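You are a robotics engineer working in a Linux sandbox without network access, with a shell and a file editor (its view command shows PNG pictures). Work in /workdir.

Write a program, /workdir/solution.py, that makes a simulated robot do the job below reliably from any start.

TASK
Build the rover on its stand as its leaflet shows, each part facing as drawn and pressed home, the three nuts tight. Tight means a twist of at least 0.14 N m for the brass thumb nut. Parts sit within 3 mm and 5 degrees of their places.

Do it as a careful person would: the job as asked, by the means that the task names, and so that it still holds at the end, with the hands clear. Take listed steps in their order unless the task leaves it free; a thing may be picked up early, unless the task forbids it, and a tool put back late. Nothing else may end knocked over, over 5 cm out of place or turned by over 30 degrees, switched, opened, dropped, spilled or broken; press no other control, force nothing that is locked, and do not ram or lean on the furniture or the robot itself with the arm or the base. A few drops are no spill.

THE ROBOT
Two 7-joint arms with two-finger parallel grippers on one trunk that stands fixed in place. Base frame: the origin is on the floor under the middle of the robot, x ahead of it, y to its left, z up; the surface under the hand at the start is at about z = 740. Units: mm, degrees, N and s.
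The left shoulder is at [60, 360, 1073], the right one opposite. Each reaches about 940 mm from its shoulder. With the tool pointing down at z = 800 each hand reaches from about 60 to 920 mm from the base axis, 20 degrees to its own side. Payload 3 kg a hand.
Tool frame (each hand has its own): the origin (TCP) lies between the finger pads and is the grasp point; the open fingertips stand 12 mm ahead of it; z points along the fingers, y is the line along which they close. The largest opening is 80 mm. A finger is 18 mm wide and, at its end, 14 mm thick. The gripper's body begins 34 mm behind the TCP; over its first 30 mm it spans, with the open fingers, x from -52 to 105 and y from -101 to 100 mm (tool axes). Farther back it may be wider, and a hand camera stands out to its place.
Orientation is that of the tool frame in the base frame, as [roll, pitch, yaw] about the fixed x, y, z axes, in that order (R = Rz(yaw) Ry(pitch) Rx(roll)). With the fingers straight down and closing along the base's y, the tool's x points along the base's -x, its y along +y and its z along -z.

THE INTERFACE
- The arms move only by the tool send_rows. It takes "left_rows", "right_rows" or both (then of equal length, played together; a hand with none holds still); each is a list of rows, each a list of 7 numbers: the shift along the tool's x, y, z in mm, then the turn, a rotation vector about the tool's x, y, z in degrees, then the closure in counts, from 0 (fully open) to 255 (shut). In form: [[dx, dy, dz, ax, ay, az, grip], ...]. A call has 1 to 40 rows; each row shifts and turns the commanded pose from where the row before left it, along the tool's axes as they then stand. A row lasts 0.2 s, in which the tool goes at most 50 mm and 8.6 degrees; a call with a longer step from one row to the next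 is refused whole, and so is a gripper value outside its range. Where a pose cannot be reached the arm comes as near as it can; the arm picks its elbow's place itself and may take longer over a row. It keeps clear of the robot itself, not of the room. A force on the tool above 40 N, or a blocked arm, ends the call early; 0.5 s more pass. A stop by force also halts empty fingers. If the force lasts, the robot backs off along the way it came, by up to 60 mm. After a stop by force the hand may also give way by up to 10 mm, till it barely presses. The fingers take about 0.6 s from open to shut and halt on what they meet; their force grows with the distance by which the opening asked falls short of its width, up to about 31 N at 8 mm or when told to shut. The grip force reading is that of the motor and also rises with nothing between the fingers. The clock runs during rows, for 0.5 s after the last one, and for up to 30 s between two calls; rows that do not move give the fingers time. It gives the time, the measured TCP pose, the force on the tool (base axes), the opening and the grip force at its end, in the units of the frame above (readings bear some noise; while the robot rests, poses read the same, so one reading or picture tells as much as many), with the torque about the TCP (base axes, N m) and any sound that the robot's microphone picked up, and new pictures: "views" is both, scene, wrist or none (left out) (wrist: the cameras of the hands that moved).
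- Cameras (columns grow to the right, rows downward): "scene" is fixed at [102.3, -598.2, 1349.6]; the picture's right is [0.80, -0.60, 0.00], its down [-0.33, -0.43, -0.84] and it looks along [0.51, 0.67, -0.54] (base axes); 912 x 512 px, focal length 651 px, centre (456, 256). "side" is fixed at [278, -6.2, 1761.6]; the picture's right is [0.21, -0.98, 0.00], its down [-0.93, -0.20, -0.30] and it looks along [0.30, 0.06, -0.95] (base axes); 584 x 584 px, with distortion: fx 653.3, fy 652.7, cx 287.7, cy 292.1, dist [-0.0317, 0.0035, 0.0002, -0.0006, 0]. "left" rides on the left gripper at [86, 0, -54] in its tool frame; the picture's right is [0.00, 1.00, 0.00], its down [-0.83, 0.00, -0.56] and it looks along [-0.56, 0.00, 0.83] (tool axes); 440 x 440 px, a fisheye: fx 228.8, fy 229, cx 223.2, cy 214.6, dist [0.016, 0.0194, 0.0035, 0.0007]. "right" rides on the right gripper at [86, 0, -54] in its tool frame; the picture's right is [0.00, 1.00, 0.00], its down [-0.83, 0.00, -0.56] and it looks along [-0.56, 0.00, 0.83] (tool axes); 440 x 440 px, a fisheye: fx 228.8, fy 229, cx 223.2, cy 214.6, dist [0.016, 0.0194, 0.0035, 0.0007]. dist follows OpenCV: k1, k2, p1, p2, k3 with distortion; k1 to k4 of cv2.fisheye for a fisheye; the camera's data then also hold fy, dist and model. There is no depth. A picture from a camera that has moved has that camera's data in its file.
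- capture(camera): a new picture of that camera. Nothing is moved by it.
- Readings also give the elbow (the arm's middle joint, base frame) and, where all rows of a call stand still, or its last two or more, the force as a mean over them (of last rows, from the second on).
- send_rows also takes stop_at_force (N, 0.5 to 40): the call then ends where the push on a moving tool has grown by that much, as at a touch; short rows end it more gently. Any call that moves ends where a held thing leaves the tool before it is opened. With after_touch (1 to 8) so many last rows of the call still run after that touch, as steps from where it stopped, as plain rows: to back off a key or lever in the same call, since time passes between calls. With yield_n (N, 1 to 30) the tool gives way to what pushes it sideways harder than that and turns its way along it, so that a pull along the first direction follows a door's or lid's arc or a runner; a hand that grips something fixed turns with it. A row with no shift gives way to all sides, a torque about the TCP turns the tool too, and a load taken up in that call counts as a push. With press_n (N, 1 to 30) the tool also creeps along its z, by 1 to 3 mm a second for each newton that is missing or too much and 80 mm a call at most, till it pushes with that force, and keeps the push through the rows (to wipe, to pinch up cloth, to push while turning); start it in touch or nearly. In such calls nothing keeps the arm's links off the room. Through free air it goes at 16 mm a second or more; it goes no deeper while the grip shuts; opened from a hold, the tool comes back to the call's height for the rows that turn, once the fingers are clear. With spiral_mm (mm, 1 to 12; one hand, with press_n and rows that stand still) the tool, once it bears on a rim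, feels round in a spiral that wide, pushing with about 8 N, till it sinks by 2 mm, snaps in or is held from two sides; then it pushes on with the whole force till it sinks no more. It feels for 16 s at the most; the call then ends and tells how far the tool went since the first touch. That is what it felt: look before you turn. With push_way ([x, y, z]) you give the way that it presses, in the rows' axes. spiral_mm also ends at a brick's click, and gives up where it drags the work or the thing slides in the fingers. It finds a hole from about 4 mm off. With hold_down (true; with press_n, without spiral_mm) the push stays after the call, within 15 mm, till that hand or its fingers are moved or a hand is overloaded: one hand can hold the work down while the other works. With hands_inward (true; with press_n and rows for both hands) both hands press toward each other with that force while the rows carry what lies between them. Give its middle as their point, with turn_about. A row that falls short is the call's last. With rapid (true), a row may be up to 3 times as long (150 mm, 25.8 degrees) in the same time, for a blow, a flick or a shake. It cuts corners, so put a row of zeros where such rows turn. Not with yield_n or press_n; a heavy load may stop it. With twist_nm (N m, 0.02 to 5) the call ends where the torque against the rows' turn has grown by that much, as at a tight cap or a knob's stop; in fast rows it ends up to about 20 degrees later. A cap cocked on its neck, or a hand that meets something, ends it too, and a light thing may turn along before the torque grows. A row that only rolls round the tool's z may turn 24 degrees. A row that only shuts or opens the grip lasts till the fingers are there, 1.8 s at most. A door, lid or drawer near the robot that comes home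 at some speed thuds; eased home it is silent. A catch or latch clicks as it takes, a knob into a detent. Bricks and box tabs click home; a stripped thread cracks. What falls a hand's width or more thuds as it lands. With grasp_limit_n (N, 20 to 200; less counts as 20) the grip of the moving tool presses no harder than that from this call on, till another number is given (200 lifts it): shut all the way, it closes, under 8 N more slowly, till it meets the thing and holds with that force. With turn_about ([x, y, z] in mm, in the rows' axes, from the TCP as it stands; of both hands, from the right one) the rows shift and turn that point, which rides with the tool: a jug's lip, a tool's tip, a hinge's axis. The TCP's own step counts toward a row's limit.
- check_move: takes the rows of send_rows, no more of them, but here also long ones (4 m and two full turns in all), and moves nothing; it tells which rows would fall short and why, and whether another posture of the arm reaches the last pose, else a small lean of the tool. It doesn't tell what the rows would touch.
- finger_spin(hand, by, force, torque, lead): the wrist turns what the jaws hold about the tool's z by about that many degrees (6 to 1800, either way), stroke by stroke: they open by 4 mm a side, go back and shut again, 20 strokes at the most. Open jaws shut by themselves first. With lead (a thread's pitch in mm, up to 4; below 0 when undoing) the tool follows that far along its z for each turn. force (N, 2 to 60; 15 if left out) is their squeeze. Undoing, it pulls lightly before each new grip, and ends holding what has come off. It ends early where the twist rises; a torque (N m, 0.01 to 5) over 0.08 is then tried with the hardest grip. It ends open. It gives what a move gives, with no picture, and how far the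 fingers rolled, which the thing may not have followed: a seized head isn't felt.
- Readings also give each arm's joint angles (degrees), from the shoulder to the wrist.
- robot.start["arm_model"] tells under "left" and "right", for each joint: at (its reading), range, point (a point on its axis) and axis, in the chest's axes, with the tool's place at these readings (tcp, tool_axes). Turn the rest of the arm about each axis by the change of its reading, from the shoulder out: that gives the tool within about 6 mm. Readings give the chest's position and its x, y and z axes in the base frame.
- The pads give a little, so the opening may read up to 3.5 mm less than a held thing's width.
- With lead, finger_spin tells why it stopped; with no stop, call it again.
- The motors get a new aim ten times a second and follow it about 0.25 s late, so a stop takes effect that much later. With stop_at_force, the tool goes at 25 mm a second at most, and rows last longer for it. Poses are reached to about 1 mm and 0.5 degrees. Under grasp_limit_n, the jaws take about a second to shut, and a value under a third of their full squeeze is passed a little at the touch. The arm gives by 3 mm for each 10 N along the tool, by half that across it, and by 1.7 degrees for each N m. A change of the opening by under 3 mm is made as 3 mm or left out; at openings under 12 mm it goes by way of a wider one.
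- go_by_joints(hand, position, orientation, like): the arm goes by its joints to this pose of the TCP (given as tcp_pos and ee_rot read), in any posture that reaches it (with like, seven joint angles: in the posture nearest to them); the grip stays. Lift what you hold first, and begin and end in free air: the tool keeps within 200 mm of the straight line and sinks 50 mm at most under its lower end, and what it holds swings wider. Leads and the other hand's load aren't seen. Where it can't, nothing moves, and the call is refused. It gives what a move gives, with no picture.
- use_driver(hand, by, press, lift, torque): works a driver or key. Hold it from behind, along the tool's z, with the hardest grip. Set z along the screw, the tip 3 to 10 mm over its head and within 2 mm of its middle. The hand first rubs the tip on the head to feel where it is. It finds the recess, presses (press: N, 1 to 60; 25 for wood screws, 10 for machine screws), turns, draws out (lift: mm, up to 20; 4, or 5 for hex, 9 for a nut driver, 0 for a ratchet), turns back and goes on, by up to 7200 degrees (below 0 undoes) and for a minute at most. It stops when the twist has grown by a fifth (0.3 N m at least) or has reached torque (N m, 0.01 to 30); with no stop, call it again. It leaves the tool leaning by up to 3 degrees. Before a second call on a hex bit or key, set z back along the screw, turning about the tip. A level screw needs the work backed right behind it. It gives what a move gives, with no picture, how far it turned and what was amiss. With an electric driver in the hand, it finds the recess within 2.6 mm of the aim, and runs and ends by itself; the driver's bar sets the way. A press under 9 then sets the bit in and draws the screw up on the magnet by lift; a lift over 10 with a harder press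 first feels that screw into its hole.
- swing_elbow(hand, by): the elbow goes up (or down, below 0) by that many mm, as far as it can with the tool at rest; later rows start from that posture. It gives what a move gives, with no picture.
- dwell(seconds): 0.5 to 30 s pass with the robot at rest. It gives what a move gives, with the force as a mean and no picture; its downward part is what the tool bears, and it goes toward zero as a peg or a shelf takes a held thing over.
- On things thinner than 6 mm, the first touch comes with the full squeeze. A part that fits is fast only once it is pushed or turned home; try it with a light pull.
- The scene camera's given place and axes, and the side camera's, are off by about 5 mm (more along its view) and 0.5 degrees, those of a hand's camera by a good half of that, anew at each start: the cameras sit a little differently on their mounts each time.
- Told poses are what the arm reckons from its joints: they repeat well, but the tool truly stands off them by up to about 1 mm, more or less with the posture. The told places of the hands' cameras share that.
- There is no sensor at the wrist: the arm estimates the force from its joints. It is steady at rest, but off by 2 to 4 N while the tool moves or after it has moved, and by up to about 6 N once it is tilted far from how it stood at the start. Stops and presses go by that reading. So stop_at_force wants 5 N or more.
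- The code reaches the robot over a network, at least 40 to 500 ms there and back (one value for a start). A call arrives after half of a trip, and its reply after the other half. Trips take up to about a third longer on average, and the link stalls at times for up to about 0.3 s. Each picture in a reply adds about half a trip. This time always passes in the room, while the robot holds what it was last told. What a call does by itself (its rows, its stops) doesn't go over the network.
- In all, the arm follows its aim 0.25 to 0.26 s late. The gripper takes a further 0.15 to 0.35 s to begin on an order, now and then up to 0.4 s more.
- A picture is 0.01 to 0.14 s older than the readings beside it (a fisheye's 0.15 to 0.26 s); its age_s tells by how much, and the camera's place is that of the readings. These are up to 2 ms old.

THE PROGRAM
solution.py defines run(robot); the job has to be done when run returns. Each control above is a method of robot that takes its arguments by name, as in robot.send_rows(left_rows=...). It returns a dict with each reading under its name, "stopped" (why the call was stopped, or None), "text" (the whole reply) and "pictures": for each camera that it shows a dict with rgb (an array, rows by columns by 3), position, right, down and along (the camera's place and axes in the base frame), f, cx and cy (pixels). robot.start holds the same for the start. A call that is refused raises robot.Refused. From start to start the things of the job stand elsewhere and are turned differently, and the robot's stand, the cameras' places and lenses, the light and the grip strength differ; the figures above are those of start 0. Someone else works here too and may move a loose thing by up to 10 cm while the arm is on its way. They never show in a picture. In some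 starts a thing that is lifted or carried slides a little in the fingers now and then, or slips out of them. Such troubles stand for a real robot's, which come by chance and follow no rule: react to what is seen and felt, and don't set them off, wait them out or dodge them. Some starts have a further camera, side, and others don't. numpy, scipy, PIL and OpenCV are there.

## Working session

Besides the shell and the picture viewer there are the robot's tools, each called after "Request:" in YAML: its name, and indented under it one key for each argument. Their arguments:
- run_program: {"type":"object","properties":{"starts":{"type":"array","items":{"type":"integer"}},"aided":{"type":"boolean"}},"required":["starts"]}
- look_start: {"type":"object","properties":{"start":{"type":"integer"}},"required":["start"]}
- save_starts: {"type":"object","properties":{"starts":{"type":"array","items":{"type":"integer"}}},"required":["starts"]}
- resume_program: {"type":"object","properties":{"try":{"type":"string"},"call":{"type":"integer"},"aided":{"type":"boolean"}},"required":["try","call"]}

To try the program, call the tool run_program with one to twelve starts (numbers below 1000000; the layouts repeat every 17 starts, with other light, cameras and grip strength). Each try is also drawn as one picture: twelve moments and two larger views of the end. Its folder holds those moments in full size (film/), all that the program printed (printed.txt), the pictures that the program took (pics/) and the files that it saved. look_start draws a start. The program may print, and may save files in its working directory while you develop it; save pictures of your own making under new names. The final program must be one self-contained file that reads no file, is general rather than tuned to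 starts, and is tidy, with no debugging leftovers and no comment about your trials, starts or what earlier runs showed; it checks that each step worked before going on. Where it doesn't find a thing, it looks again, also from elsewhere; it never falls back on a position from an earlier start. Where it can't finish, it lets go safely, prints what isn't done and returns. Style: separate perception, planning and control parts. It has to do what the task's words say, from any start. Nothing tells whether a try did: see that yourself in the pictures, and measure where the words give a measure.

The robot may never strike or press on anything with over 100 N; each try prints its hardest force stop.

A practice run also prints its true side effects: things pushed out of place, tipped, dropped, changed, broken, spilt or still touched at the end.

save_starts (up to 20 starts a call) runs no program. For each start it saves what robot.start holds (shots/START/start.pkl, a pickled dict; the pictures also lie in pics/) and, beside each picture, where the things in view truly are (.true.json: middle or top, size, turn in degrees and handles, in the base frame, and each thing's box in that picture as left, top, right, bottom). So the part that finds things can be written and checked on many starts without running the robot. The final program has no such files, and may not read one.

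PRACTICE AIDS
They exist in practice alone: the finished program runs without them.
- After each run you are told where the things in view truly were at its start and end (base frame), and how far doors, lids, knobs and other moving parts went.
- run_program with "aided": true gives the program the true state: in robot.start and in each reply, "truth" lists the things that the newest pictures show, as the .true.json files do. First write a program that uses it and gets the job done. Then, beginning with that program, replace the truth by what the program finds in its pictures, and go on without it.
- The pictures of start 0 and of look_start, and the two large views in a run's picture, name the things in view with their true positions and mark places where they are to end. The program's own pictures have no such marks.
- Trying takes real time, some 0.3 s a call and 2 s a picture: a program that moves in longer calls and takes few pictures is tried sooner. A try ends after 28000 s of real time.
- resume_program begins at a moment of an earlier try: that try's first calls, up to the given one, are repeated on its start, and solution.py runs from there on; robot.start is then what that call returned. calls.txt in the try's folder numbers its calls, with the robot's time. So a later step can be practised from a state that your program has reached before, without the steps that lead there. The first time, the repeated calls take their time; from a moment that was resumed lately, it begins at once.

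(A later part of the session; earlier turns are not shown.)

```bash
cd /workdir && wc -l src/*.py && cat src/h_job.py
```

```text
  110 src/a_geometry.py
  218 src/b_shapes.py
  201 src/c_render.py
  130 src/d_fit.py
  207 src/e_find.py
  142 src/e_work.py
  322 src/f_plan.py
  110 src/g_arm.py
  449 src/h_job.py
   22 src/z_dev.py
 1911 total
# ----------------------------------------------------------------------------
# Control: the job
# ----------------------------------------------------------------------------


class Setback(Exception):
    """Something didn't go as planned; the step can be tried again."""


class Load:
    """A part in a hand: its pose in the tool's frame, and how it looked and measured when it was taken."""

    def __init__(self, kind, grasp, origin, pose, seen, score, width):
        self.kind, self.grasp, self.origin, self.pose = kind, grasp, origin, pose
        self.seen, self.score, self.width = seen, score, width


class Builder:
    ATTEMPTS = 9
    THREAD_PITCH = 1.25

    def __init__(self, robot):
        self.robot = robot
        self.arms = {side: Arm(robot, side) for side in ("left", "right")}
        _CAMS.update({side: arm.camera for side, arm in self.arms.items()})  #dev
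        self.work, self.relief, self.shunned, self.last_seen = None, None, [], {}

    # Moving about

    def planner(self, without=None, fitted=None):
        relief = Relief(self.work.bench, self.work.scene(without, fitted))
        return Planner({side: arm.linkage for side, arm in self.arms.items()}, relief, self.shunned)

    def use(self, side):
        """One arm, with the other out of its way."""
        for arm in self.arms.values():
            if not arm.parked and (arm.side != side or arm.askew()):
                self.park(arm)
        self.arms[side].parked = False
        return self.arms[side]

    def park(self, arm):
        sense = arm.linkage.sense
        home = tool_pose((370, -sense * 500, 1010), 180 - sense * 15)
        self.travel(arm, home)
        arm.straighten()
        arm.parked = True

    def travel(self, arm, goal):
        roll = arm.joints[6]
        if self.work is None:
            legs = [arm.linkage.sweep(arm.aim, goal, roll)]
        else:
            points = [HAND_POINTS, finger_points(round(max(arm.width, arm.opening)))]
            points += [carry(arm.load.pose, cloud(arm.load.kind, 4))] if arm.load else []
            legs = self.planner().route(arm.side, arm.aim, goal, roll, np.vstack(points))
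        for leg in legs:
            reached = arm.move(*leg, step=45 if len(leg) > 1 else 30)
            self.check_load(arm)
            if not reached:
                raise Setback("the arm fell short")

    def look(self, side, point, yaw=180, tilt=15, ahead=190):
        """A view of a point, or None where the arm can't get one."""
        relief = self.work and self.planner().relief
        for pose in self.arms[side].linkage.vantages(np.asarray(point, float), yaw, tilt, ahead):
            if not relief or relief.room(carry(pose, HAND_POINTS) - 15 * UP, 10) == 10:
                arm = self.use(side)
                self.travel(arm, pose)
                return arm.view()
        return None

    def nearer_side(self, point):
        return min(self.arms, key=lambda side: length(point - self.arms[side].linkage.shoulder) + 40 * self.arms[side].parked)

    # Finding things

    def sweep_bench(self, side, middle):
        """Views of one arm's side of the bench."""
        sense = -self.arms[side].linkage.sense
        spots = (-30, 100, 290), (60, 190, 190), (-140, 170, 190)
        views = [self.look(side, (middle[0] + x, middle[1] + sense * y, BENCH_TOP), ahead=ahead) for x, y, ahead in spots]
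        return [view for view in views if view]

    def survey(self):
        for side, (x, y) in itertools.product(self.arms, ((650, 100), (650, 0), (560, 260))):
            spot = x, -self.arms[side].linkage.sense * y, BENCH_TOP
            guess = find_chassis(Sight(self.look(side, spot, ahead=290)), spot)
            if guess is not None:
                break
        else:
            raise Setback("the chassis isn't found")
        views, close = [], []
        for side in sorted(self.arms, key=lambda side: self.arms[side].parked):
            sense = self.arms[side].linkage.sense
            wide = self.sweep_bench(side, guess[:3, 3])
            around = [self.look(side, guess[:3, 3], yaw, tilt, 115) for yaw, tilt in ((180 + sense * 90, 0), (180, 0), (180 - sense * 90, 20))]
            close += wide[:1] + [view for view in around if view]
            views += wide + [view for view in around if view]
        sights = [Sight(view) for view in views]
        self.work = Workplace(sights, close, guess)
        log('chassis', six(self.work.chassis), 'stand', six(self.work.stand), [arm.camera.mount for arm in self.arms.values()])  #dev
        self.work.take_stock(sights, self.work.stand[:3, 3], 380)

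    def look_for(self, kind):
        """Search where a part was last seen, then all over the bench."""
        work, spot = self.work, self.last_seen.pop(kind, None)
        missing = work.missing(kind)
        if spot is not None:
            spot, side, sights = np.r_[spot[:2], BENCH_TOP], self.nearer_side(spot), []
            for yaw, ahead in (180, 190), (110, 150), (250, 150):
                view = self.look(side, spot, yaw, 10, ahead)
                sights += [Sight(view)] if view else []
                if len(sights) > 1:
                    work.take_stock(sights, spot, 190, 440, [kind])
                if work.missing(kind) < missing:
                    return
        middle, sights = work.stand[:3, 3], []
        for side in sorted(self.arms, key=lambda side: self.arms[side].parked):
            sense = -self.arms[side].linkage.sense
            views = self.sweep_bench(side, middle + np.r_[np.random.default_rng(len(work.impostors)).uniform(-30, 30, 2), 0])
            views += [self.look(side, (middle[0] + x, middle[1] + sense * y, BENCH_TOP), yaw, 10, 150)
                      for x, y, yaw in ((-140, 20, 180), (20, 100, 180 - sense * 70), (-30, 300, 180))]
            sights += [Sight(view) for view in views if view]
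        work.take_stock(sights, middle, 450, 440)

    def lose(self, find, impostor=False):
        self.work.loose.remove(find)
        self.last_seen[find.kind] = find.pose[:3, 3]
        if impostor:
            self.work.impostors.append((find.kind, find.pose))

    # Taking, carrying and setting down

    def ways(self, step):
        """The further poses that the tool takes at a seat, as changes in the base frame."""
        if step.kind == "nut":
            return [spun(np.eye(4), self.work.seat(step)[:3, 3], angle) for angle in (-30, -60)]
        return [shift(*-self.work.chassis[:3, :3] @ step.way * (step.entry + 8))] if step.kind == "wheel" else []

    def choose(self, step):
        """A loose part for a step, its transfer, and whether that leads straight to the seat."""
        options, seat, ways = [], self.work.seat(step), self.ways(step)
        finds = [find for find in self.work.loose if find.kind == step.kind]
        for find in sorted(finds, key=lambda find: -find.score):
            doubt, planner = 10 * max(0.0, 0.78 - find.score), self.planner(find)
            limit = min([cost for cost, *_ in options], default=math.inf) - doubt
            transfer = planner.transfer(step.kind, find.pose, seat, ways, limit)
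            options.append((transfer.cost + doubt, find, transfer, True, planner))
        cost, find, transfer, direct, planner = min(options, key=first)
        if transfer.cost > 3 and step.kind != "wheel" and not find.relayed:
            relay = planner.relay(step.kind, find.pose, seat, ways, transfer.cost - 2)
            transfer, direct = (relay, False) if relay.cost < math.inf else (transfer, True)
        if transfer.cost == math.inf:
            self.lose(find, find.score < 0.75)
            raise Setback("no way to take the part")
        return find, transfer, direct

    def take(self, find, transfer):
        """Look at a loose part, close the fingers on it, and check the hold."""
        arm, grasp, pick = self.use(transfer.side), transfer.grasp, transfer.pick
        log('take', find.kind, find.pose[:3, 3], transfer.side, f'cost {transfer.cost:.1f} tilt {grasp.tilt} skew {grasp.skew} width {grasp.width:.1f} pick {pick.cost:.1f} open {pick.opening:.0f} place {transfer.place.cost:.1f}', np.round(arm.linkage.posture(pick.tool)), np.round(arm.linkage.posture(transfer.place.tool)))  #dev
        planned = find.pose
        arm.opening = pick.opening
        self.travel(arm, raised(pick.tool, Planner.LOOK_HEIGHT))
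        if not self.work.confirm(find, arm.view()):
            self.lose(find, find.score < 0.75)
            raise Setback("the part isn't where it was")
        change = find.pose @ inverse(planned)
        tool, (distance, angle) = change @ pick.tool, apart(planned, find.pose)
        if distance > 5 or angle > 6:
            raise Setback("the part has moved")
        arm.move(raised(tool, 45), tool, step=5, stop_at_force=7)
        if apart(arm.pose, tool)[0] > 2.5:
            self.shunned.append(tool)
            self.rise(arm)
            self.check_neighbours(arm, find)
            raise Setback("something is in the way of the hand")
        before = find.pose
        if not self.work.confirm(find, arm.view(), 2) or apart(before, find.pose)[0] > 5:
            self.rise(arm)
            raise Setback("the part isn't between the fingers")
        part = find.pose @ inverse(planned) @ pick.part
        arm.jaws(0, 2)
        if arm.width < 3 or not (grasp.skew or -2.8 < arm.width - grasp.width < 1.2):
            empty = arm.width < 3
            self.shunned.append(tool)
            arm.jaws(pick.opening)
            self.rise(arm)
            self.lose(find, empty)
            raise Setback("the fingers didn't close on the part")
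        x, _, z = (inverse(arm.pose) @ part @ grasp.pose)[:3, 3]
        pose = shift(x, 0, z) @ inverse(grasp.pose)
        self.work.loose.remove(find)
        seen, score = (pose, 0) if grasp.skew else self.work.in_hand(arm.view(), find.kind, pose, 1.5)
        arm.load = Load(find.kind, grasp, find.pose, pose, seen, score, arm.width)
        self.rise(arm, 35)

    def rise(self, arm, height=Planner.LOOK_HEIGHT):
        arm.move(raised(arm.aim, 12), raised(arm.aim, height), step=12)
        self.check_load(arm)

    def check_neighbours(self, arm, find):
        view = arm.view()
        for other in self.work.loose[:]:
            near = other is not find and length(other.pose[:3, 3] - find.pose[:3, 3]) < 200
            if near and Sight(view).worth(SHAPES[other.kind], other.pose) > 0 and not self.work.confirm(other, view):
                self.lose(other)
                self.look_for(other.kind)

    def check_load(self, arm):
        if arm.load and arm.width < 2.5:
            self.last_seen[arm.load.kind], arm.load = arm.pose[:3, 3], None
            raise Setback("the part slipped out of the fingers")

    def recheck_load(self, arm):
        """See whether the part has slid in the fingers, and by how much."""
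        load = arm.load
        seen, score = self.work.in_hand(arm.view(), load.kind, load.seen, 2.5)
        slide = seen @ inverse(load.seen)
        log('  slide', six(slide), 'score', score, load.score, 'width', arm.width, load.width)  #dev
        if score < load.score - 0.25 or abs(arm.width - load.width) > 2.5:
            raise Setback("the part sits badly in the fingers")
        distance, angle = apart(load.seen, seen)
        if distance > 1.2 or angle > 2.5:
            load.pose, load.seen = slide @ load.pose, seen

    def set_down(self, arm, hold):
        """Lower the load till it rests, let go, and see where it is."""
        load = arm.load
        self.travel(arm, raised(hold.tool, 30))
        arm.feel(-33 * UP, step=4)
        self.check_load(arm)
        find = Find(load.kind, hold.part if load.kind in ROUND else placed(hold.part, hold.part[:3, 3]), 0.9)
        find.relayed = True
        arm.load = None
        arm.jaws(max(hold.opening, arm.width + 6))
        self.rise(arm)
        view = arm.view()
        self.work.loose.append(find)
        if not self.work.confirm(find, view):
            self.lose(find)
            self.work.take_stock([Sight(view)], find.pose[:3, 3], 60, 440, [find.kind])

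    def put_aside(self, arm):
        """Set the load down where there is room, however it sits in the fingers."""
        load, planner = arm.load, self.planner()
        grasp = Grasp(inverse(load.pose), load.width + 1, 0, 0, 0)
        stops = [load.origin] if load.kind == "wheel" else [load.origin] + sum(planner.stops(load.kind), [])
        holds = [planner.hold(arm.side, grasp, lookalikes(load.kind, stop), planner.PICK_GAPS) for stop in stops]
        hold = min(holds, key=price)
        if hold.cost == math.inf:
            hold = Hold(0, load.origin, load.origin @ load.grasp.pose, load.width + 10)
        self.set_down(arm, hold)

    def clear_the_way(self):
        """Move those parts now that the growing rover would hem in."""
        for index, step in enumerate(STEPS):
            last = all(later.kind != step.kind for later in STEPS[index + 1:])
            for find in [find for find in self.work.loose if find.kind == step.kind != "wheel" and last and index > 4]:
                if length(find.pose[:2, 3] - self.work.stand[:2, 3]) < 200 and find.score > 0.7:
                    later = self.planner(find, STEPS[:index]).picks(find.kind, find.pose, 7)
                    if not later:
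                        self.attempt(self.move_away, find, step)

    def move_away(self, find, step):
        relay = self.planner(find).relay(find.kind, find.pose, self.work.seat(step), ())
        log('early relay', find.kind, relay.cost)  #dev
        if relay.cost < math.inf:
            self.take(find, relay)
            self.set_down(self.arms[relay.side], relay.place)

    # Fitting parts

    def depth(self, arm, step):
        """How far the load still is from its seat, along the way that it goes in."""
        gap = self.work.seat(step)[:3, 3] - (arm.pose @ arm.load.pose)[:3, 3]
        return gap @ self.work.chassis[:3, :3] @ step.way

    def offer(self, arm, step, place):
        """Bring the load before its seat and aim it there by a picture."""
        way, seat = self.work.chassis[:3, :3] @ step.way, inverse(self.work.chassis) @ place.part
        hover = step.entry + 8 if step.kind == "wheel" else step.entry + 14
        goal = self.work.chassis @ seat @ inverse(arm.load.pose)
        if apart(arm.aim, goal)[0] > hover + 6:
            self.travel(arm, moved(goal, -way * hover))
        else:
            arm.move(moved(arm.aim, way * (self.depth(arm, step) - hover)), step=4, stop_at_force=9)
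        self.recheck_load(arm)
        goal = self.work.chassis @ seat @ inverse(arm.load.pose)
        if max(apart(goal, place.tool)) > 3:
            grasp, planner = Grasp(inverse(arm.load.pose), arm.load.grasp.width, 0, 0, 0), self.planner()
            hold = planner.hold(arm.side, grasp, lookalikes(step.kind, self.work.seat(step)), planner.RELEASE_GAPS, self.ways(step))
            log('  replanned hold', hold.cost, place.cost)  #dev
            if hold.cost > place.cost + 3:
                raise Setback("the part has slid too far in the fingers")
            if max(apart(goal, hold.tool)) > 10:
                return self.offer(arm, step, hold)
            place = hold
        arm.move(moved(goal, -way * hover))
        arm.settle(moved(goal, -way * (step.entry + 2.5)))
        return place

    def enter(self, arm, step):
        """Feel the load into its socket or onto its stud.  Tells whether it is in."""
        way = self.work.chassis[:3, :3] @ step.way
        for _ in range(2):
            arm.feel(way * (self.depth(arm, step) + 2))
            log('  felt', step.name, self.depth(arm, step))  #dev
            if self.depth(arm, step) < step.inside - 1 or arm.snapped:
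                return True
            arm.press(way, 14 if step.snaps else 8, 3, spiral_mm=3.5)
            self.check_load(arm)
            log('  spiral', step.name, self.depth(arm, step), 'lateral', six(inverse(self.work.seat(step)) @ arm.pose @ arm.load.pose)[:3])  #dev
            if self.depth(arm, step) < step.inside or arm.snapped:
                return True
            if self.depth(arm, step) > step.entry - 3:
                break
        return False

    def insert(self, arm, step, place):
        arm.snapped = False
        for _ in range(3):
            place = self.offer(arm, step, place)
            if self.enter(arm, step):
                break
        else:
            arm.move(moved(arm.aim, -self.work.chassis[:3, :3] @ step.way * (step.entry + 8)), step=4)
            raise Setback("the part doesn't go in")
        way = self.work.chassis[:3, :3] @ step.way
        for force in (25, 30) if step.snaps else ():
            arm.press(way, force, 10)
            log('  pressed', step.name, self.depth(arm, step), arm.snapped)  #dev
            if arm.snapped:
                break
        if step.kind == "nut":
            self.start_nut(arm, step)
        self.check_load(arm)
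        arm.load = None
        arm.jaws(place.opening, 2)
        self.rise(arm)
        return arm.snapped

    def start_nut(self, arm, step):
        """The first turn of a nut that rests on its stud, with a light push."""
        centre = (arm.pose @ arm.load.pose)[:3, 3]
        start = raised(arm.aim, -1.5)
        arm.move(start, *(spun(start, centre, -angle) for angle in np.arange(7.5, 61, 7.5)))

    def turn_nut(self, step, stroke, height, angle):
        """Turn a nut that stands some height over its seat, stroke by stroke.  Tells the twist at each stroke's end."""
        arm, grasp, twists = self.use(stroke.side), stroke.grasp, []
        centre, fall = self.work.seat(step)[:3, 3], self.THREAD_PITCH * stroke.arc / 360

        def pose(turned, level):
            return shift(*centre + level * UP) @ turn(z=stroke.start - turned) @ grasp.pose

        arm.opening = grasp.width + 6
        self.travel(arm, pose(0, height + 25))
        if not arm.move(pose(0, height), step=4, stop_at_force=8):
            self.rise(arm)
            raise Setback("something is in the way of the hand")
        for count in range(math.ceil(angle / stroke.arc)):
            if count and grasp.tilt:
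                arm.move(*(pose(turned, height) for turned in np.linspace(stroke.arc, 0, stroke.arc // 8 + 2)[1:]))
            elif count:
                arm.roll(-stroke.arc)
            arm.settle(pose(0, height), 0.6)
            arm.jaws(0)
            if abs(arm.width - grasp.width + 1) > 2:
                arm.jaws(grasp.width + 6)
                self.rise(arm)
                raise Setback("the fingers didn't close on the nut")
            lower = max(height - fall, 0)
            if grasp.tilt:
                shares = np.linspace(0, 1, stroke.arc // 8 + 2)[1:]
                arm.move(*(pose(stroke.arc * share, height + (lower - height) * share - 0.3) for share in shares))
            else:
                arm.move(raised(arm.aim, (lower - height) / 2 - 0.3))
                arm.roll(stroke.arc)
            held = arm.torque[2]
            arm.jaws(grasp.width + 6)
            twists.append(held - arm.torque[2])
            height = lower
        log('  twists', np.round(twists, 2).tolist())  #dev
        self.rise(arm)
        return arm, twists

    def tighten(self, step, arm):
        """Run a nut down till it is seen on the deck, and on till the fingers slip round it."""
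        stroke, height = self.planner().stroke(self.work.seat(step)[:3, 3]), step.entry - 1
        log('stroke', stroke.cost, stroke.side, stroke.grasp.tilt, stroke.start, stroke.arc)  #dev
        self.work.off_seat([arm.view()], step)
        for _ in range(3):
            arm, twists = self.turn_nut(step, stroke, height, (height + 1.5) * 360 / self.THREAD_PITCH)
            error, score = self.work.off_seat([arm.view()], step)
            height = float(np.clip(error[2], 0, step.entry))
            if height < 1:
                return True
        return False

    def fit(self, step):
        """One try at a step.  Tells whether the part is in its place."""
        if not any(find.kind == step.kind for find in self.work.loose):
            self.look_for(step.kind)
        if not any(find.kind == step.kind for find in self.work.loose):
            raise Setback("the part isn't found")
        find, transfer, direct = self.choose(step)
        self.take(find, transfer)
        arm = self.arms[transfer.side]
        if not direct:
            self.set_down(arm, transfer.place)
            return False
        snapped = self.insert(arm, step, transfer.place)
        if step.kind == "nut":
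            done = self.tighten(step, arm)
        else:
            error, score = self.work.off_seat([arm.view()], step)
            done = True
        self.work.fitted.append(step)
        log('DONE', step.name, done, snapped)  #dev
        return True

    def attempt(self, action, *arguments):
        try:
            return action(*arguments)
        except Setback as setback:
            log('SETBACK', setback); print(f'setback [{_LOG[1]}]', getattr(arguments[-1], 'name', ''), setback)  #dev
            self.trouble = str(setback)
            for arm in self.arms.values():
                if arm.load:
                    self.attempt(self.put_aside, arm)
            return False

    def build(self):
        self.survey()
        self.clear_the_way()
        for step in STEPS:
            log('=====', step.name)  #dev
            if not any(self.attempt(self.fit, step) for _ in range(self.ATTEMPTS)):
                print("Not done:", step.name)
                break
        for arm in self.arms.values():
            if not arm.parked:
                self.park(arm)


def run(robot):
    Builder(robot).build()
```

```bash
cd /workdir && cat src/g_arm.py src/z_dev.py dev/build.py
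```

```text
# ----------------------------------------------------------------------------
# Control: one arm
# ----------------------------------------------------------------------------


class Arm:
    """One arm with its hand and camera.  aim is the pose that the rows sent so far add up to."""

    def __init__(self, robot, side):
        self.robot, self.side = robot, side
        self.linkage = Linkage(robot.start, side)
        self.camera = Camera(robot.start["pictures"][side])
        self.snapped, self.parked, self.load = False, False, None
        self._read(robot.start)
        self.aim, self.opening = self.pose.copy(), 80.0

    def _read(self, reply):
        self.reply = reply
        self.pose = shift(*reply[self.side + "_tcp_pos"])
        self.pose[:3, :3] = Rotation.from_euler("xyz", reply[self.side + "_ee_rot"], degrees=True).as_matrix()
        self.width = reply[self.side + "_gripper_width"]
        self.force = np.array(reply[self.side + "_ft_force"], float)
        self.torque = np.array(reply[self.side + "_torque"], float)
        self.joints = reply[self.side + "_joint angles"]
        self.snapped |= "snap" in reply["text"].partition("heard")[2]
        return reply

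    def call(self, control, **options):
        """One of the robot's own controls, after which the aim is where the tool stands."""
        reply = self._read(getattr(self.robot, control)(hand=self.side, **options))
        log_call(self, 0, {control: options}, 0, 0)  #dev
        self.aim = self.pose.copy()
        return reply

    def _rows(self, poses, step):
        """Rows of tenths of a mm or degree, each with the aim that it leads to."""
        rows, aim, last = [], self.aim, self.aim
        for pose in poses:
            way = six(inverse(last) @ pose)
            count = math.ceil(max(length(way[:3]) / step, length(way[3:]) / 8.3) - 0.004)
            for share in range(1, count + 1):
                row = np.round(six(inverse(aim) @ last @ nudge(way * share / count)), 1)
                aim = aim @ nudge(row)
                rows.append((row, aim))
            last = pose if count else last
        return rows

    def _send(self, rows, rest, **options):
        rows = rows + [(np.zeros(6), rows[-1][1] if rows else self.aim)] * rest
        for start in range(0, len(rows), 40):
            batch = rows[start:start + 40]
            grip = int(np.clip(round(255 * (1 - self.opening / 80)), 0, 255))
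            numbers = [[float(value) for value in row] + [grip] for row, _ in batch]
            reply = self._read(self.robot.send_rows(**{self.side + "_rows": numbers}, **options))
            distance, angle = apart(batch[-1][1], self.pose)
            short = bool(reply["stopped"]) or distance > 6 or angle > 4
            log_call(self, len(batch), options, distance, angle)  #dev
            self.aim = self.pose.copy() if short or "press_n" in options else batch[-1][1]
            if short:
                return False
        return True

    def move(self, *poses, step=45.0, rest=0, **options):
        """Go through the poses and stand still for some rows.  Tells whether the last pose was reached."""
        return self._send(self._rows(poses, step), rest, **options)

    def roll(self, angle, rest=0, **options):
        """Turn about the tool's own z, which may go faster than other turns."""
        count = math.ceil(abs(angle) / 23.5)
        row = np.array([0, 0, 0, 0, 0, round(angle / count, 1)])
        return self._send([(row, self.aim @ nudge(row * (n + 1))) for n in range(count)], rest, **options)

    def settle(self, goal, within=0.35):
        """Go to a pose in free air, then take out what the joints' friction leaves."""
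        reached = self.move(goal, step=12, rest=1)
        for _ in range(2):
            if reached and max(apart(self.pose, goal)) > within:
                self.aim = self.pose.copy()
                reached = self.move(goal, rest=1)
        return reached

    def feel(self, vector, force=7, step=3):
        """Shift slowly till something is touched.  Tells whether the way was free."""
        return self.move(moved(self.aim, vector), step=step, stop_at_force=force)

    def press(self, way, force, rest, **options):
        push_way = [float(value) for value in way @ self.pose[:3, :3]]
        self.move(rest=rest, press_n=force, push_way=push_way, **options)

    def jaws(self, opening, rest=1):
        self.opening = opening
        return self.move(rest=rest)

    def askew(self):
        """Whether the elbow or the wrist has wandered far from its plain posture."""
        return abs(self.joints[2]) > 45 or abs(self.joints[4]) > 115

    def straighten(self):
        if abs(self.joints[2]) > 25 or abs(self.joints[4]) > 60:
            place = [self.reply[self.side + name] for name in ("_tcp_pos", "_ee_rot")]
            try:
                self.call("go_by_joints", position=place[0], orientation=place[1], like=[0, -30, 0, 150, 0, 60, 0])
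            except self.robot.Refused:
                pass

    def view(self):
        self.move(rest=1)
        reply = self.robot.capture(camera=self.side)
        count_picture()  #dev
        return View(self.camera, reply["pictures"][self.side], self.pose, self.width)
import os, pickle, re, time
np.set_printoptions(suppress=True, linewidth=220, precision=1)
START = int((re.findall(r'start(\d+)', os.getcwd()) or [0])[-1])
_LOG = [None, 0, 0.0]
def log(*a):
    if _LOG[0] is None: _LOG[0] = open('log.txt', 'a')
    print(f'[{_LOG[1]} t={_LOG[2]:.0f}]', *[f'{x:.2f}' if isinstance(x, float) else x for x in a], file=_LOG[0], flush=True)
def log_call(arm, n, options, distance, angle):
    _LOG[1] += 1; _LOG[2] = arm.reply['t']
    heard = re.findall('heard.*', arm.reply['text'])
    opts = {k: v for k, v in options.items() if k != 'push_way'}
    log('   .', arm.side[0], f'n={n}', opts or '', arm.pose[:3, 3], f'yaw={yaw_and_lean(arm.pose)[0]:.0f} err={distance:.1f}/{angle:.1f} w={arm.width}', 'F', arm.force,
        'T', arm.torque.round(2).tolist(), 'q', np.round(arm.joints).astype(int), (arm.reply['stopped'] or '')[:130], *heard)
_PIC = [0]
def count_picture():
    _PIC[0] += 1; _LOG[1] += 1
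def keep(label, view, scene):
    side = 'left' if view.camera is _CAMS.get('left') else 'right'
    rec = dict(label=label, pic=_PIC[0], call=_LOG[1], side=side, tool=view.tool, width=view.width, mount=view.camera.mount, bench=view.camera.bench,
               scene=[([(s.material, s.pose, s.half, s.round) for s in shape], pose) for shape, pose in scene])
    pickle.dump(rec, open('views.pkl', 'ab')); log('    pic', _PIC[0], label)
_CAMS = {}
"""python3 dev/build.py final | dev [extra.py]"""
import sys,glob,re
mode=sys.argv[1]
parts=[open(f).read().strip('\n') for f in sorted(glob.glob('/workdir/src/[a-i]_*.py'))]
text='\n\n\n'.join(parts)+'\n'
if mode=='final':
    text=''.join(l for l in text.splitlines(True) if not l.rstrip().endswith('#dev'))
else:
    text+='\n\n'+open('/workdir/src/z_dev.py').read()
    for f in sys.argv[2:]: text+='\n\n'+open(f).read()
open('/workdir/solution.py','w').write(text)
compile(text,'solution.py','exec'); print(len(text.splitlines()),'lines')
```

```bash
cd /workdir && cat src/a_geometry.py src/b_shapes.py
```

```text
import functools
import itertools
import math

import cv2
import numpy as np
from scipy.ndimage import maximum_filter1d, minimum_filter1d
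from scipy.spatial.transform import Rotation

# ----------------------------------------------------------------------------
# Geometry.  A pose is a 4 x 4 matrix; lengths are in mm, angles in degrees.
# ----------------------------------------------------------------------------

UP = np.array([0.0, 0.0, 1.0])


def shift(x=0.0, y=0.0, z=0.0):
    pose = np.eye(4)
    pose[:3, 3] = x, y, z
    return pose


def turn(x=0.0, y=0.0, z=0.0):
    """The pose that turns by a rotation vector."""
    pose = np.eye(4)
    pose[:3, :3] = cv2.Rodrigues(np.radians([float(x), float(y), float(z)]))[0]
    return pose


def nudge(step):
    """The pose for six numbers: a shift and a rotation vector."""
    pose = turn(*step[3:6])
    pose[:3, 3] = step[:3]
    return pose


def six(pose):
    """The inverse of nudge."""
    return np.r_[pose[:3, 3], Rotation.from_matrix(pose[:3, :3]).as_rotvec(degrees=True)]


def inverse(pose):
    out = np.eye(4)
    out[:3, :3] = pose[:3, :3].T
    out[:3, 3] = -pose[:3, 3] @ pose[:3, :3]
    return out


def carry(pose, points):
    return np.asarray(points, float) @ pose[:3, :3].T + pose[:3, 3]


def placed(pose, position):
    """The same orientation at another position."""
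    out = pose.copy()
    out[:3, 3] = position
    return out


def moved(pose, vector):
    return placed(pose, pose[:3, 3] + vector)


def raised(pose, height):
    return moved(pose, height * UP)


def spun(pose, point, angle):
    """A pose turned about the upright line through a point."""
    return shift(*point) @ turn(z=angle) @ shift(*-np.asarray(point)) @ pose


def apart(a, b):
    """The distance and the angle between two poses."""
    way = six(inverse(a) @ b)
    return length(way[:3]), length(way[3:])


def heading(vector):
    return math.degrees(math.atan2(vector[1], vector[0]))


def wrap(angle):
    return (angle + 180.0) % 360.0 - 180.0


def length(vector):
    return float(np.linalg.norm(vector))


def dot(a, b):
    """The scalar product along the last axis, which is kept."""
    return (a * b).sum(-1, keepdims=True)


def unit(vectors):
    return vectors / np.sqrt(dot(vectors, vectors) + 1e-18)


def across(vectors, axis):
    """What is left of vectors without their share along a unit axis."""
    return vectors - dot(vectors, axis) * axis


def angle_between(a, b):
    return np.degrees(np.arccos(np.clip(dot(unit(a), unit(b))[..., 0], -1, 1)))


def first(pair):
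    return pair[0]
# ----------------------------------------------------------------------------
# The kit.  Shapes are lists of solids.  A part's frame has its origin in the
# middle of its underside and the axes of the rover: x to the rear, z up.
# ----------------------------------------------------------------------------

# Colours as multiples of the colour of the bench.
COLOURS = dict(
    bench=(1, 1, 1), vague=(1, 1, 1), plate=(1.15, .98, 1.08), tab=(1.35, 1.12, 1.2), black=(.33, .28, .32),
    white=(1.5, 1.28, 1.36), yellow=(1.62, 1.14, .35), blue=(.48, .68, 1.28), red=(1.15, .33, .31), orange=(1.65, .75, .33),
    green=(.62, 1.02, .56), board=(.33, .65, .49), teal=(.27, .65, .72), purple=(.72, .42, .87), brass=(1.25, .85, .32),
    steel=(1.08, .94, 1), finger=(1.1, .98, 1.1), hole=(.36, .32, .32))
MATERIALS = list(COLOURS)
VAGUE = MATERIALS.index("vague")


class Solid:
    """A box, or a cylinder along its own z."""

    def __init__(self, material, pose, half, round_=False):
        self.material, self.pose, self.half, self.round = MATERIALS.index(material), pose, np.array(half, float), round_


def about(middle, size):
    return middle - size / 2, middle + size / 2


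def box(material, x, y, z):
    low, high = np.sort([x, y, z]).T
    return Solid(material, shift(*(low + high) / 2), (high - low) / 2)


def rod(material, radius, x, y, z):
    """A cylinder along that one of x, y, z which is given as a span."""
    axis = [isinstance(value, tuple) for value in (x, y, z)].index(True)
    pose = shift(np.mean(x), np.mean(y), np.mean(z)) @ (turn(y=90), turn(x=90), turn())[axis]
    return Solid(material, pose, (radius, radius, np.ptp((x, y, z)[axis]) / 2), True)


def socket(material, x, y, inner, wall, z):
    return ([box(material, about(x + s * (inner[0] + wall) / 2, wall), about(y, inner[1] + 2 * wall), z) for s in (-1, 1)]
            + [box(material, about(x, inner[0]), about(y + s * (inner[1] + wall) / 2, wall), z) for s in (-1, 1)])


def slab(material, x, y, z):
    """A plate whose rounded corners are left out of any comparison."""
    return [box(material, x, y, z)] + [rod("vague", 2.5, a, b, (z[0], z[1] + 0.1))
                                       for a in (x[0] + 1, x[1] - 1) for b in (y[0] + 1, y[1] - 1)]


STUDS = ((58, 0), (-24, 41), (-24, -41))
STUD_TOP = 37.8
BENCH_TOP = 740.0
CHASSIS_HEIGHT = 30.0
CRADLE_HEIGHT = 31.0


def chassis_shape():
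    shape = slab("plate", (-80, 80), (-51, 51), (-3, 0)) + socket("black", -69, 0, (10.7, 22.8), 2.6, (0, 6.2))
    for x in (-40, -8):
        shape += [box("black", about(x, 20.7), about(0, 52.7), (0, 2.1)), box("white", about(x + 1, 3), about(12, 6), (0, 2.3)),
                  box("white", about(x, 8), about(-12, 2), (0, 2.3)), box("white", about(x, 2), about(-12, 8), (0, 2.3))]
        for s, colour in ((1, "black"), (-1, "red")):
            shape.append(box(colour, about(x, 13.7), about(s * 27.3, 3.2), (0, 12.7)))
            shape += [box("black", about(x + t * 9, 2.9), about(s * 17.5, 6.7), (0, 9.2)) for t in (-1, 1)]
    for s, colour in ((1, "yellow"), (-1, "blue")):
        shape += socket(colour, 44, s * 38, (64.3, 19.4), 3.4, (0, 5.2))
    return shape + [rod("steel", 2.7, x, y, (0, STUD_TOP)) for x, y in STUDS]


def stand_shape():
    """The stand has the frame of a chassis that sits in the middle of it."""
    shape = [box("tab", about(82.5, 4.6), about(0, 40), (-25, 2.6)), box("tab", (-100, 100), about(0, 111.4), (-28, -25))]
    for s in (-1, 1):
        shape.append(box("tab", about(-82.5, 4.6), about(s * 32, 24), (-25, 2.6)))
        shape += [box("tab", about(x, 20), about(s * 53.8, 4.6), (-25, 2.6)) for x in (-55, 15)]
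    return shape


def battery_shape():
    return [rod("green", 7, 0, (-10.8, 25), 7), rod("red", 7, 0, (-23.8, -10.8), 7),
            rod("steel", 2.3, 0, (-25, -23.8), 7), rod("steel", 5, 0, (25, 25.2), 7)]


def motor_shape(colour, side):
    can = rod("steel", 1, (-28.5, -12), 0, 11)
    can.half[:2] = 9.5, 8.5
    return [box(colour, (-4, 32), about(0, 19), (0, 22)), box(colour, (-12, -4), about(0, 18.5), (0, 20)), can,
            box("black", (-32, -28.5), about(0, 15), about(11, 20)),
            rod("tab", 3.6, 20.2, (side * 9, side * 16.3), 12), rod("tab", 2.3, 20.2, (side * 16.3, side * 27.5), 12)]


def bumper_shape():
    return [box("orange", about(0, 13.6), about(0, 55.6), (7.6, 17)), box("black", about(0, 10), about(0, 22), (0, 7.6)),
            box("orange", (-13.9, -11.4), about(0, 75.3), (8.5, 16.8))] + [
                rod("steel", 2.3, (-11.4, -6.8), y, 12.3) for y in (-20, 20)]


def sleeve_shape():
    return [rod("white", 7.1, 0, 0, (0, 28)), rod("hole", 3.2, 0, 0, (-0.1, 28.1))]


def deck_shape():
    shape = slab("board", (-56, 56), (-50, 50), (0, 2.2)) + socket("teal", -44, 0, (10, 22.1), 3.3, (2.2, 8.5))
    shape += socket("red", 12, 33, (22.1, 10), 3.3, (2.2, 8.5)) + socket("purple", 12, -33, (22.1, 10), 3.3, (2.2, 8.5))
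    shape += [box("black", about(-3.8, 20), about(0, 20), (2.2, 20.3)), box("black", about(20, 12), about(0, 12), (2.2, 3.7))]
    return shape + [rod("plate", 3.4, x - 16, y, (-0.05, 2.25)) for x, y in STUDS]


def nut_shape():
    return [rod("brass", 10.8, 0, 0, (5.3, 15.5)), rod("brass", 6.9, 0, 0, (0, 5.3))]


def module_shape(colour, can, post):
    return [box(colour, about(0, 33.7), about(0, 21.8), (7.4, 10)), box("black", about(0, 22), about(0, 10), (0, 7.4)),
            box("steel", about(can[0], can[1]), about(0, can[2]), (10, can[3])), rod("black", post[1], post[0], 0, (10, post[2]))]


def sensor_shape():
    shape = [box("teal", (4.4, 7), about(0, 43.4), (7.6, 28)), box("black", about(1.4, 10), about(0, 22), (0, 7.6))]
    for y in (-13.1, 13.1):
        shape += [rod("steel", 7.8, (-6.4, 4.4), y, 18.3), rod("hole", 6.5, (-6.5, -6.4), y, 18.3)]
    return shape


def wheel_shape():
    """The wheel's origin is its centre; the hub faces -y."""
    return [rod("black", 27.8, 0, about(0, 17.6), 0), rod("white", 20.8, 0, about(0, 18), 0),
            rod("orange", 7, 0, (-9.8, 0), 0), rod("hole", 1.2, 0, (0, 9.1), 0)]


def cradle_shape():
    """The cradle has the frame of the wheel that stands in it."""
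    return [box("plate", (-36, 36), (-14, 14), (-31, -28))] + [
        box("plate", (s * 15, s * 24), (-14, 14), (-28, -21)) for s in (-1, 1)]


def finger_shape(width):
    shape = []
    for s in (-1, 1):
        near, pad, back = s * width / 2, s * (width / 2 + 8.5), s * (width / 2 + 14)
        shape += [box("black", (-9, 9), (near, pad), (-6, 12)), box("finger", (-9, 9), (pad, back), (-6, 12)),
                  Solid("finger", shift(0, near + s * 16, -13) @ turn(x=s * 30), (10, 3.5, 10)),
                  box("finger", (-10.5, 10.5), (near + s * 13, near + s * 25), (-36, -22))]
    return shape


HAND = [box("finger", (-16, 16), (-95, 95), (-38, -34)), box("finger", (-19.5, 19.5), (-100, 100), (-58, -38)),
        box("finger", (-26, 26), (-104, 104), (-110, -58)), box("black", (-52, 26), (-18, 18), (-85, -47)),
        box("black", (68, 105), (-15, 15), (-74, -37)), box("black", (28, 86), (-10, 10), (-100, -58)),
        box("finger", (-55, 55), (-55, 55), (-260, -100))]
SHAPES = {
    "chassis": chassis_shape(), "stand": stand_shape(), "battery": battery_shape(), "bumper": bumper_shape(), "sleeve": sleeve_shape(),
    "yellow motor": motor_shape("yellow", 1), "blue motor": motor_shape("blue", -1), "deck": deck_shape(),
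    "nut": nut_shape(), "sensor": sensor_shape(), "wheel": wheel_shape(), "cradle": cradle_shape(),
    "cradled wheel": wheel_shape() + cradle_shape(),
    "radio": module_shape("purple", (-3.5, 16.6, 17.6, 18), (12, 2.1, 39.5)),
    "driver": module_shape("red", (-4.5, 15, 18, 20.2), (10.5, 4.3, 20.2))}
ROUND = {"battery": 1, "wheel": 1, "sleeve": 2, "nut": 2}


def surface(shape, spacing):
    """Points all over a shape."""
    clouds = []
    for solid in shape:
        if solid.material != VAGUE:
            axes = [np.linspace(-1, 1, int(2 * half / spacing) + 2) for half in solid.half]
            points = np.vstack([np.stack(np.meshgrid(*axes[:k], (-1, 1), *axes[k + 1:]), -1).reshape(-1, 3) for k in range(3)])
            if solid.round:
                points[:, :2] *= (np.abs(points[:, :2]).max(1) / (np.hypot(points[:, 0], points[:, 1]) + 1e-9))[:, None]
            clouds.append(carry(solid.pose, points * solid.half))
    return np.vstack(clouds).astype(np.float32)


@functools.lru_cache(maxsize=None)
def cloud(kind, spacing):
    return surface(SHAPES[kind], spacing)


class Step:
    """One part of the leaflet: its seat in the chassis's frame, and the way that it goes in.

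    It can first touch at the distance entry from its seat; nearer than inside it has found its socket."""

    def __init__(self, name, kind, seat, entry, inside, snaps=False, way=(0, 0, -1)):
        self.name, self.kind, self.seat, self.entry, self.inside = name, kind, seat, entry, inside
        self.snaps, self.way = snaps, np.array(way, float)


STUD_NAMES = "rear", "left", "right"
STEPS = [
    Step("front battery", "battery", shift(-40, 0, 2.1), 11, 5.5, True),
    Step("rear battery", "battery", shift(-8, 0, 2.1), 11, 5.5, True),
    Step("bumper", "bumper", shift(-68.5, 0, 0.3), 6.5, 3.8, True),
    Step("yellow motor", "yellow motor", shift(44, 38, 0), 5.5, 3.2, True),
    Step("blue motor", "blue motor", shift(44, -38, 0), 5.5, 3.2, True),
    *(Step(name + " sleeve", "sleeve", shift(*stud), STUD_TOP, 1.5) for name, stud in zip(STUD_NAMES, STUDS)),
    Step("deck", "deck", shift(16, 0, 28), 10, 2.2),
    *(Step(name + " nut", "nut", shift(*stud, 30.2), 8, 8) for name, stud in zip(STUD_NAMES, STUDS)),
    Step("sensor", "sensor", shift(-29.4, 0, 30.6), 6.5, 3.8, True),
    Step("driver module", "driver", shift(28, 33, 30.6), 6.5, 3.8, True),
    Step("radio module", "radio", shift(28, -33, 30.6), 6.5, 3.8, True),
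    Step("left wheel", "wheel", shift(64, 62, 11.5) @ turn(z=180), 12, 6, True, (0, -1, 0)),
    Step("right wheel", "wheel", shift(64, -62, 11.5), 12, 6, True, (0, 1, 0))]

# Where the fingers may hold each part: the middle of the pinch, the yaw of the tool, the width between the fingers,
# and how far the fingertips may reach past the middle, best first.
PINCHES = {
    "battery": [((0, 0, 7), 90, 14, (3.5, 2.3, 1.2))],
    "bumper": [((1.5, 0, 12.3), 0, 55.6, (5, 3))],
    "yellow motor": [((2, 0, 14), 0, 19, (6, 3.5))],
    "blue motor": [((2, 0, 14), 0, 19, (6, 3.5))],
    "sleeve": [((0, 0, 20), 0, 14.2, (6, 3))],
    "deck": [((-3.8, 0, 14), 90, 20, (5.5, 3.5)), ((-3.8, 0, 14), 0, 20, (4, 2))],
    "nut": [((0, 0, 10.4), 0, 21.6, (2.8, 1.5, 0))],
    "sensor": [((0.3, 0, 19), 90, 13.4, (5.5, 3)), ((5.7, 0, 23), 0, 43.4, (4, 2))],
    "driver": [((0, 0, 8.7), 90, 33.7, (4.5, 2.5)), ((3.5, 0, 8.7), 0, 21.8, (4.5, 2.5))],
    "radio": [((0, 0, 8.7), 90, 33.7, (4.5, 2.5)), ((3.5, 0, 8.7), 0, 21.8, (4.5, 2.5))],
    "wheel": [((0, -2, 0), 90, 55.6, (6.5, 4)), ((0, -5, 0), 90, 55.6, (5, 2.5))]}
```

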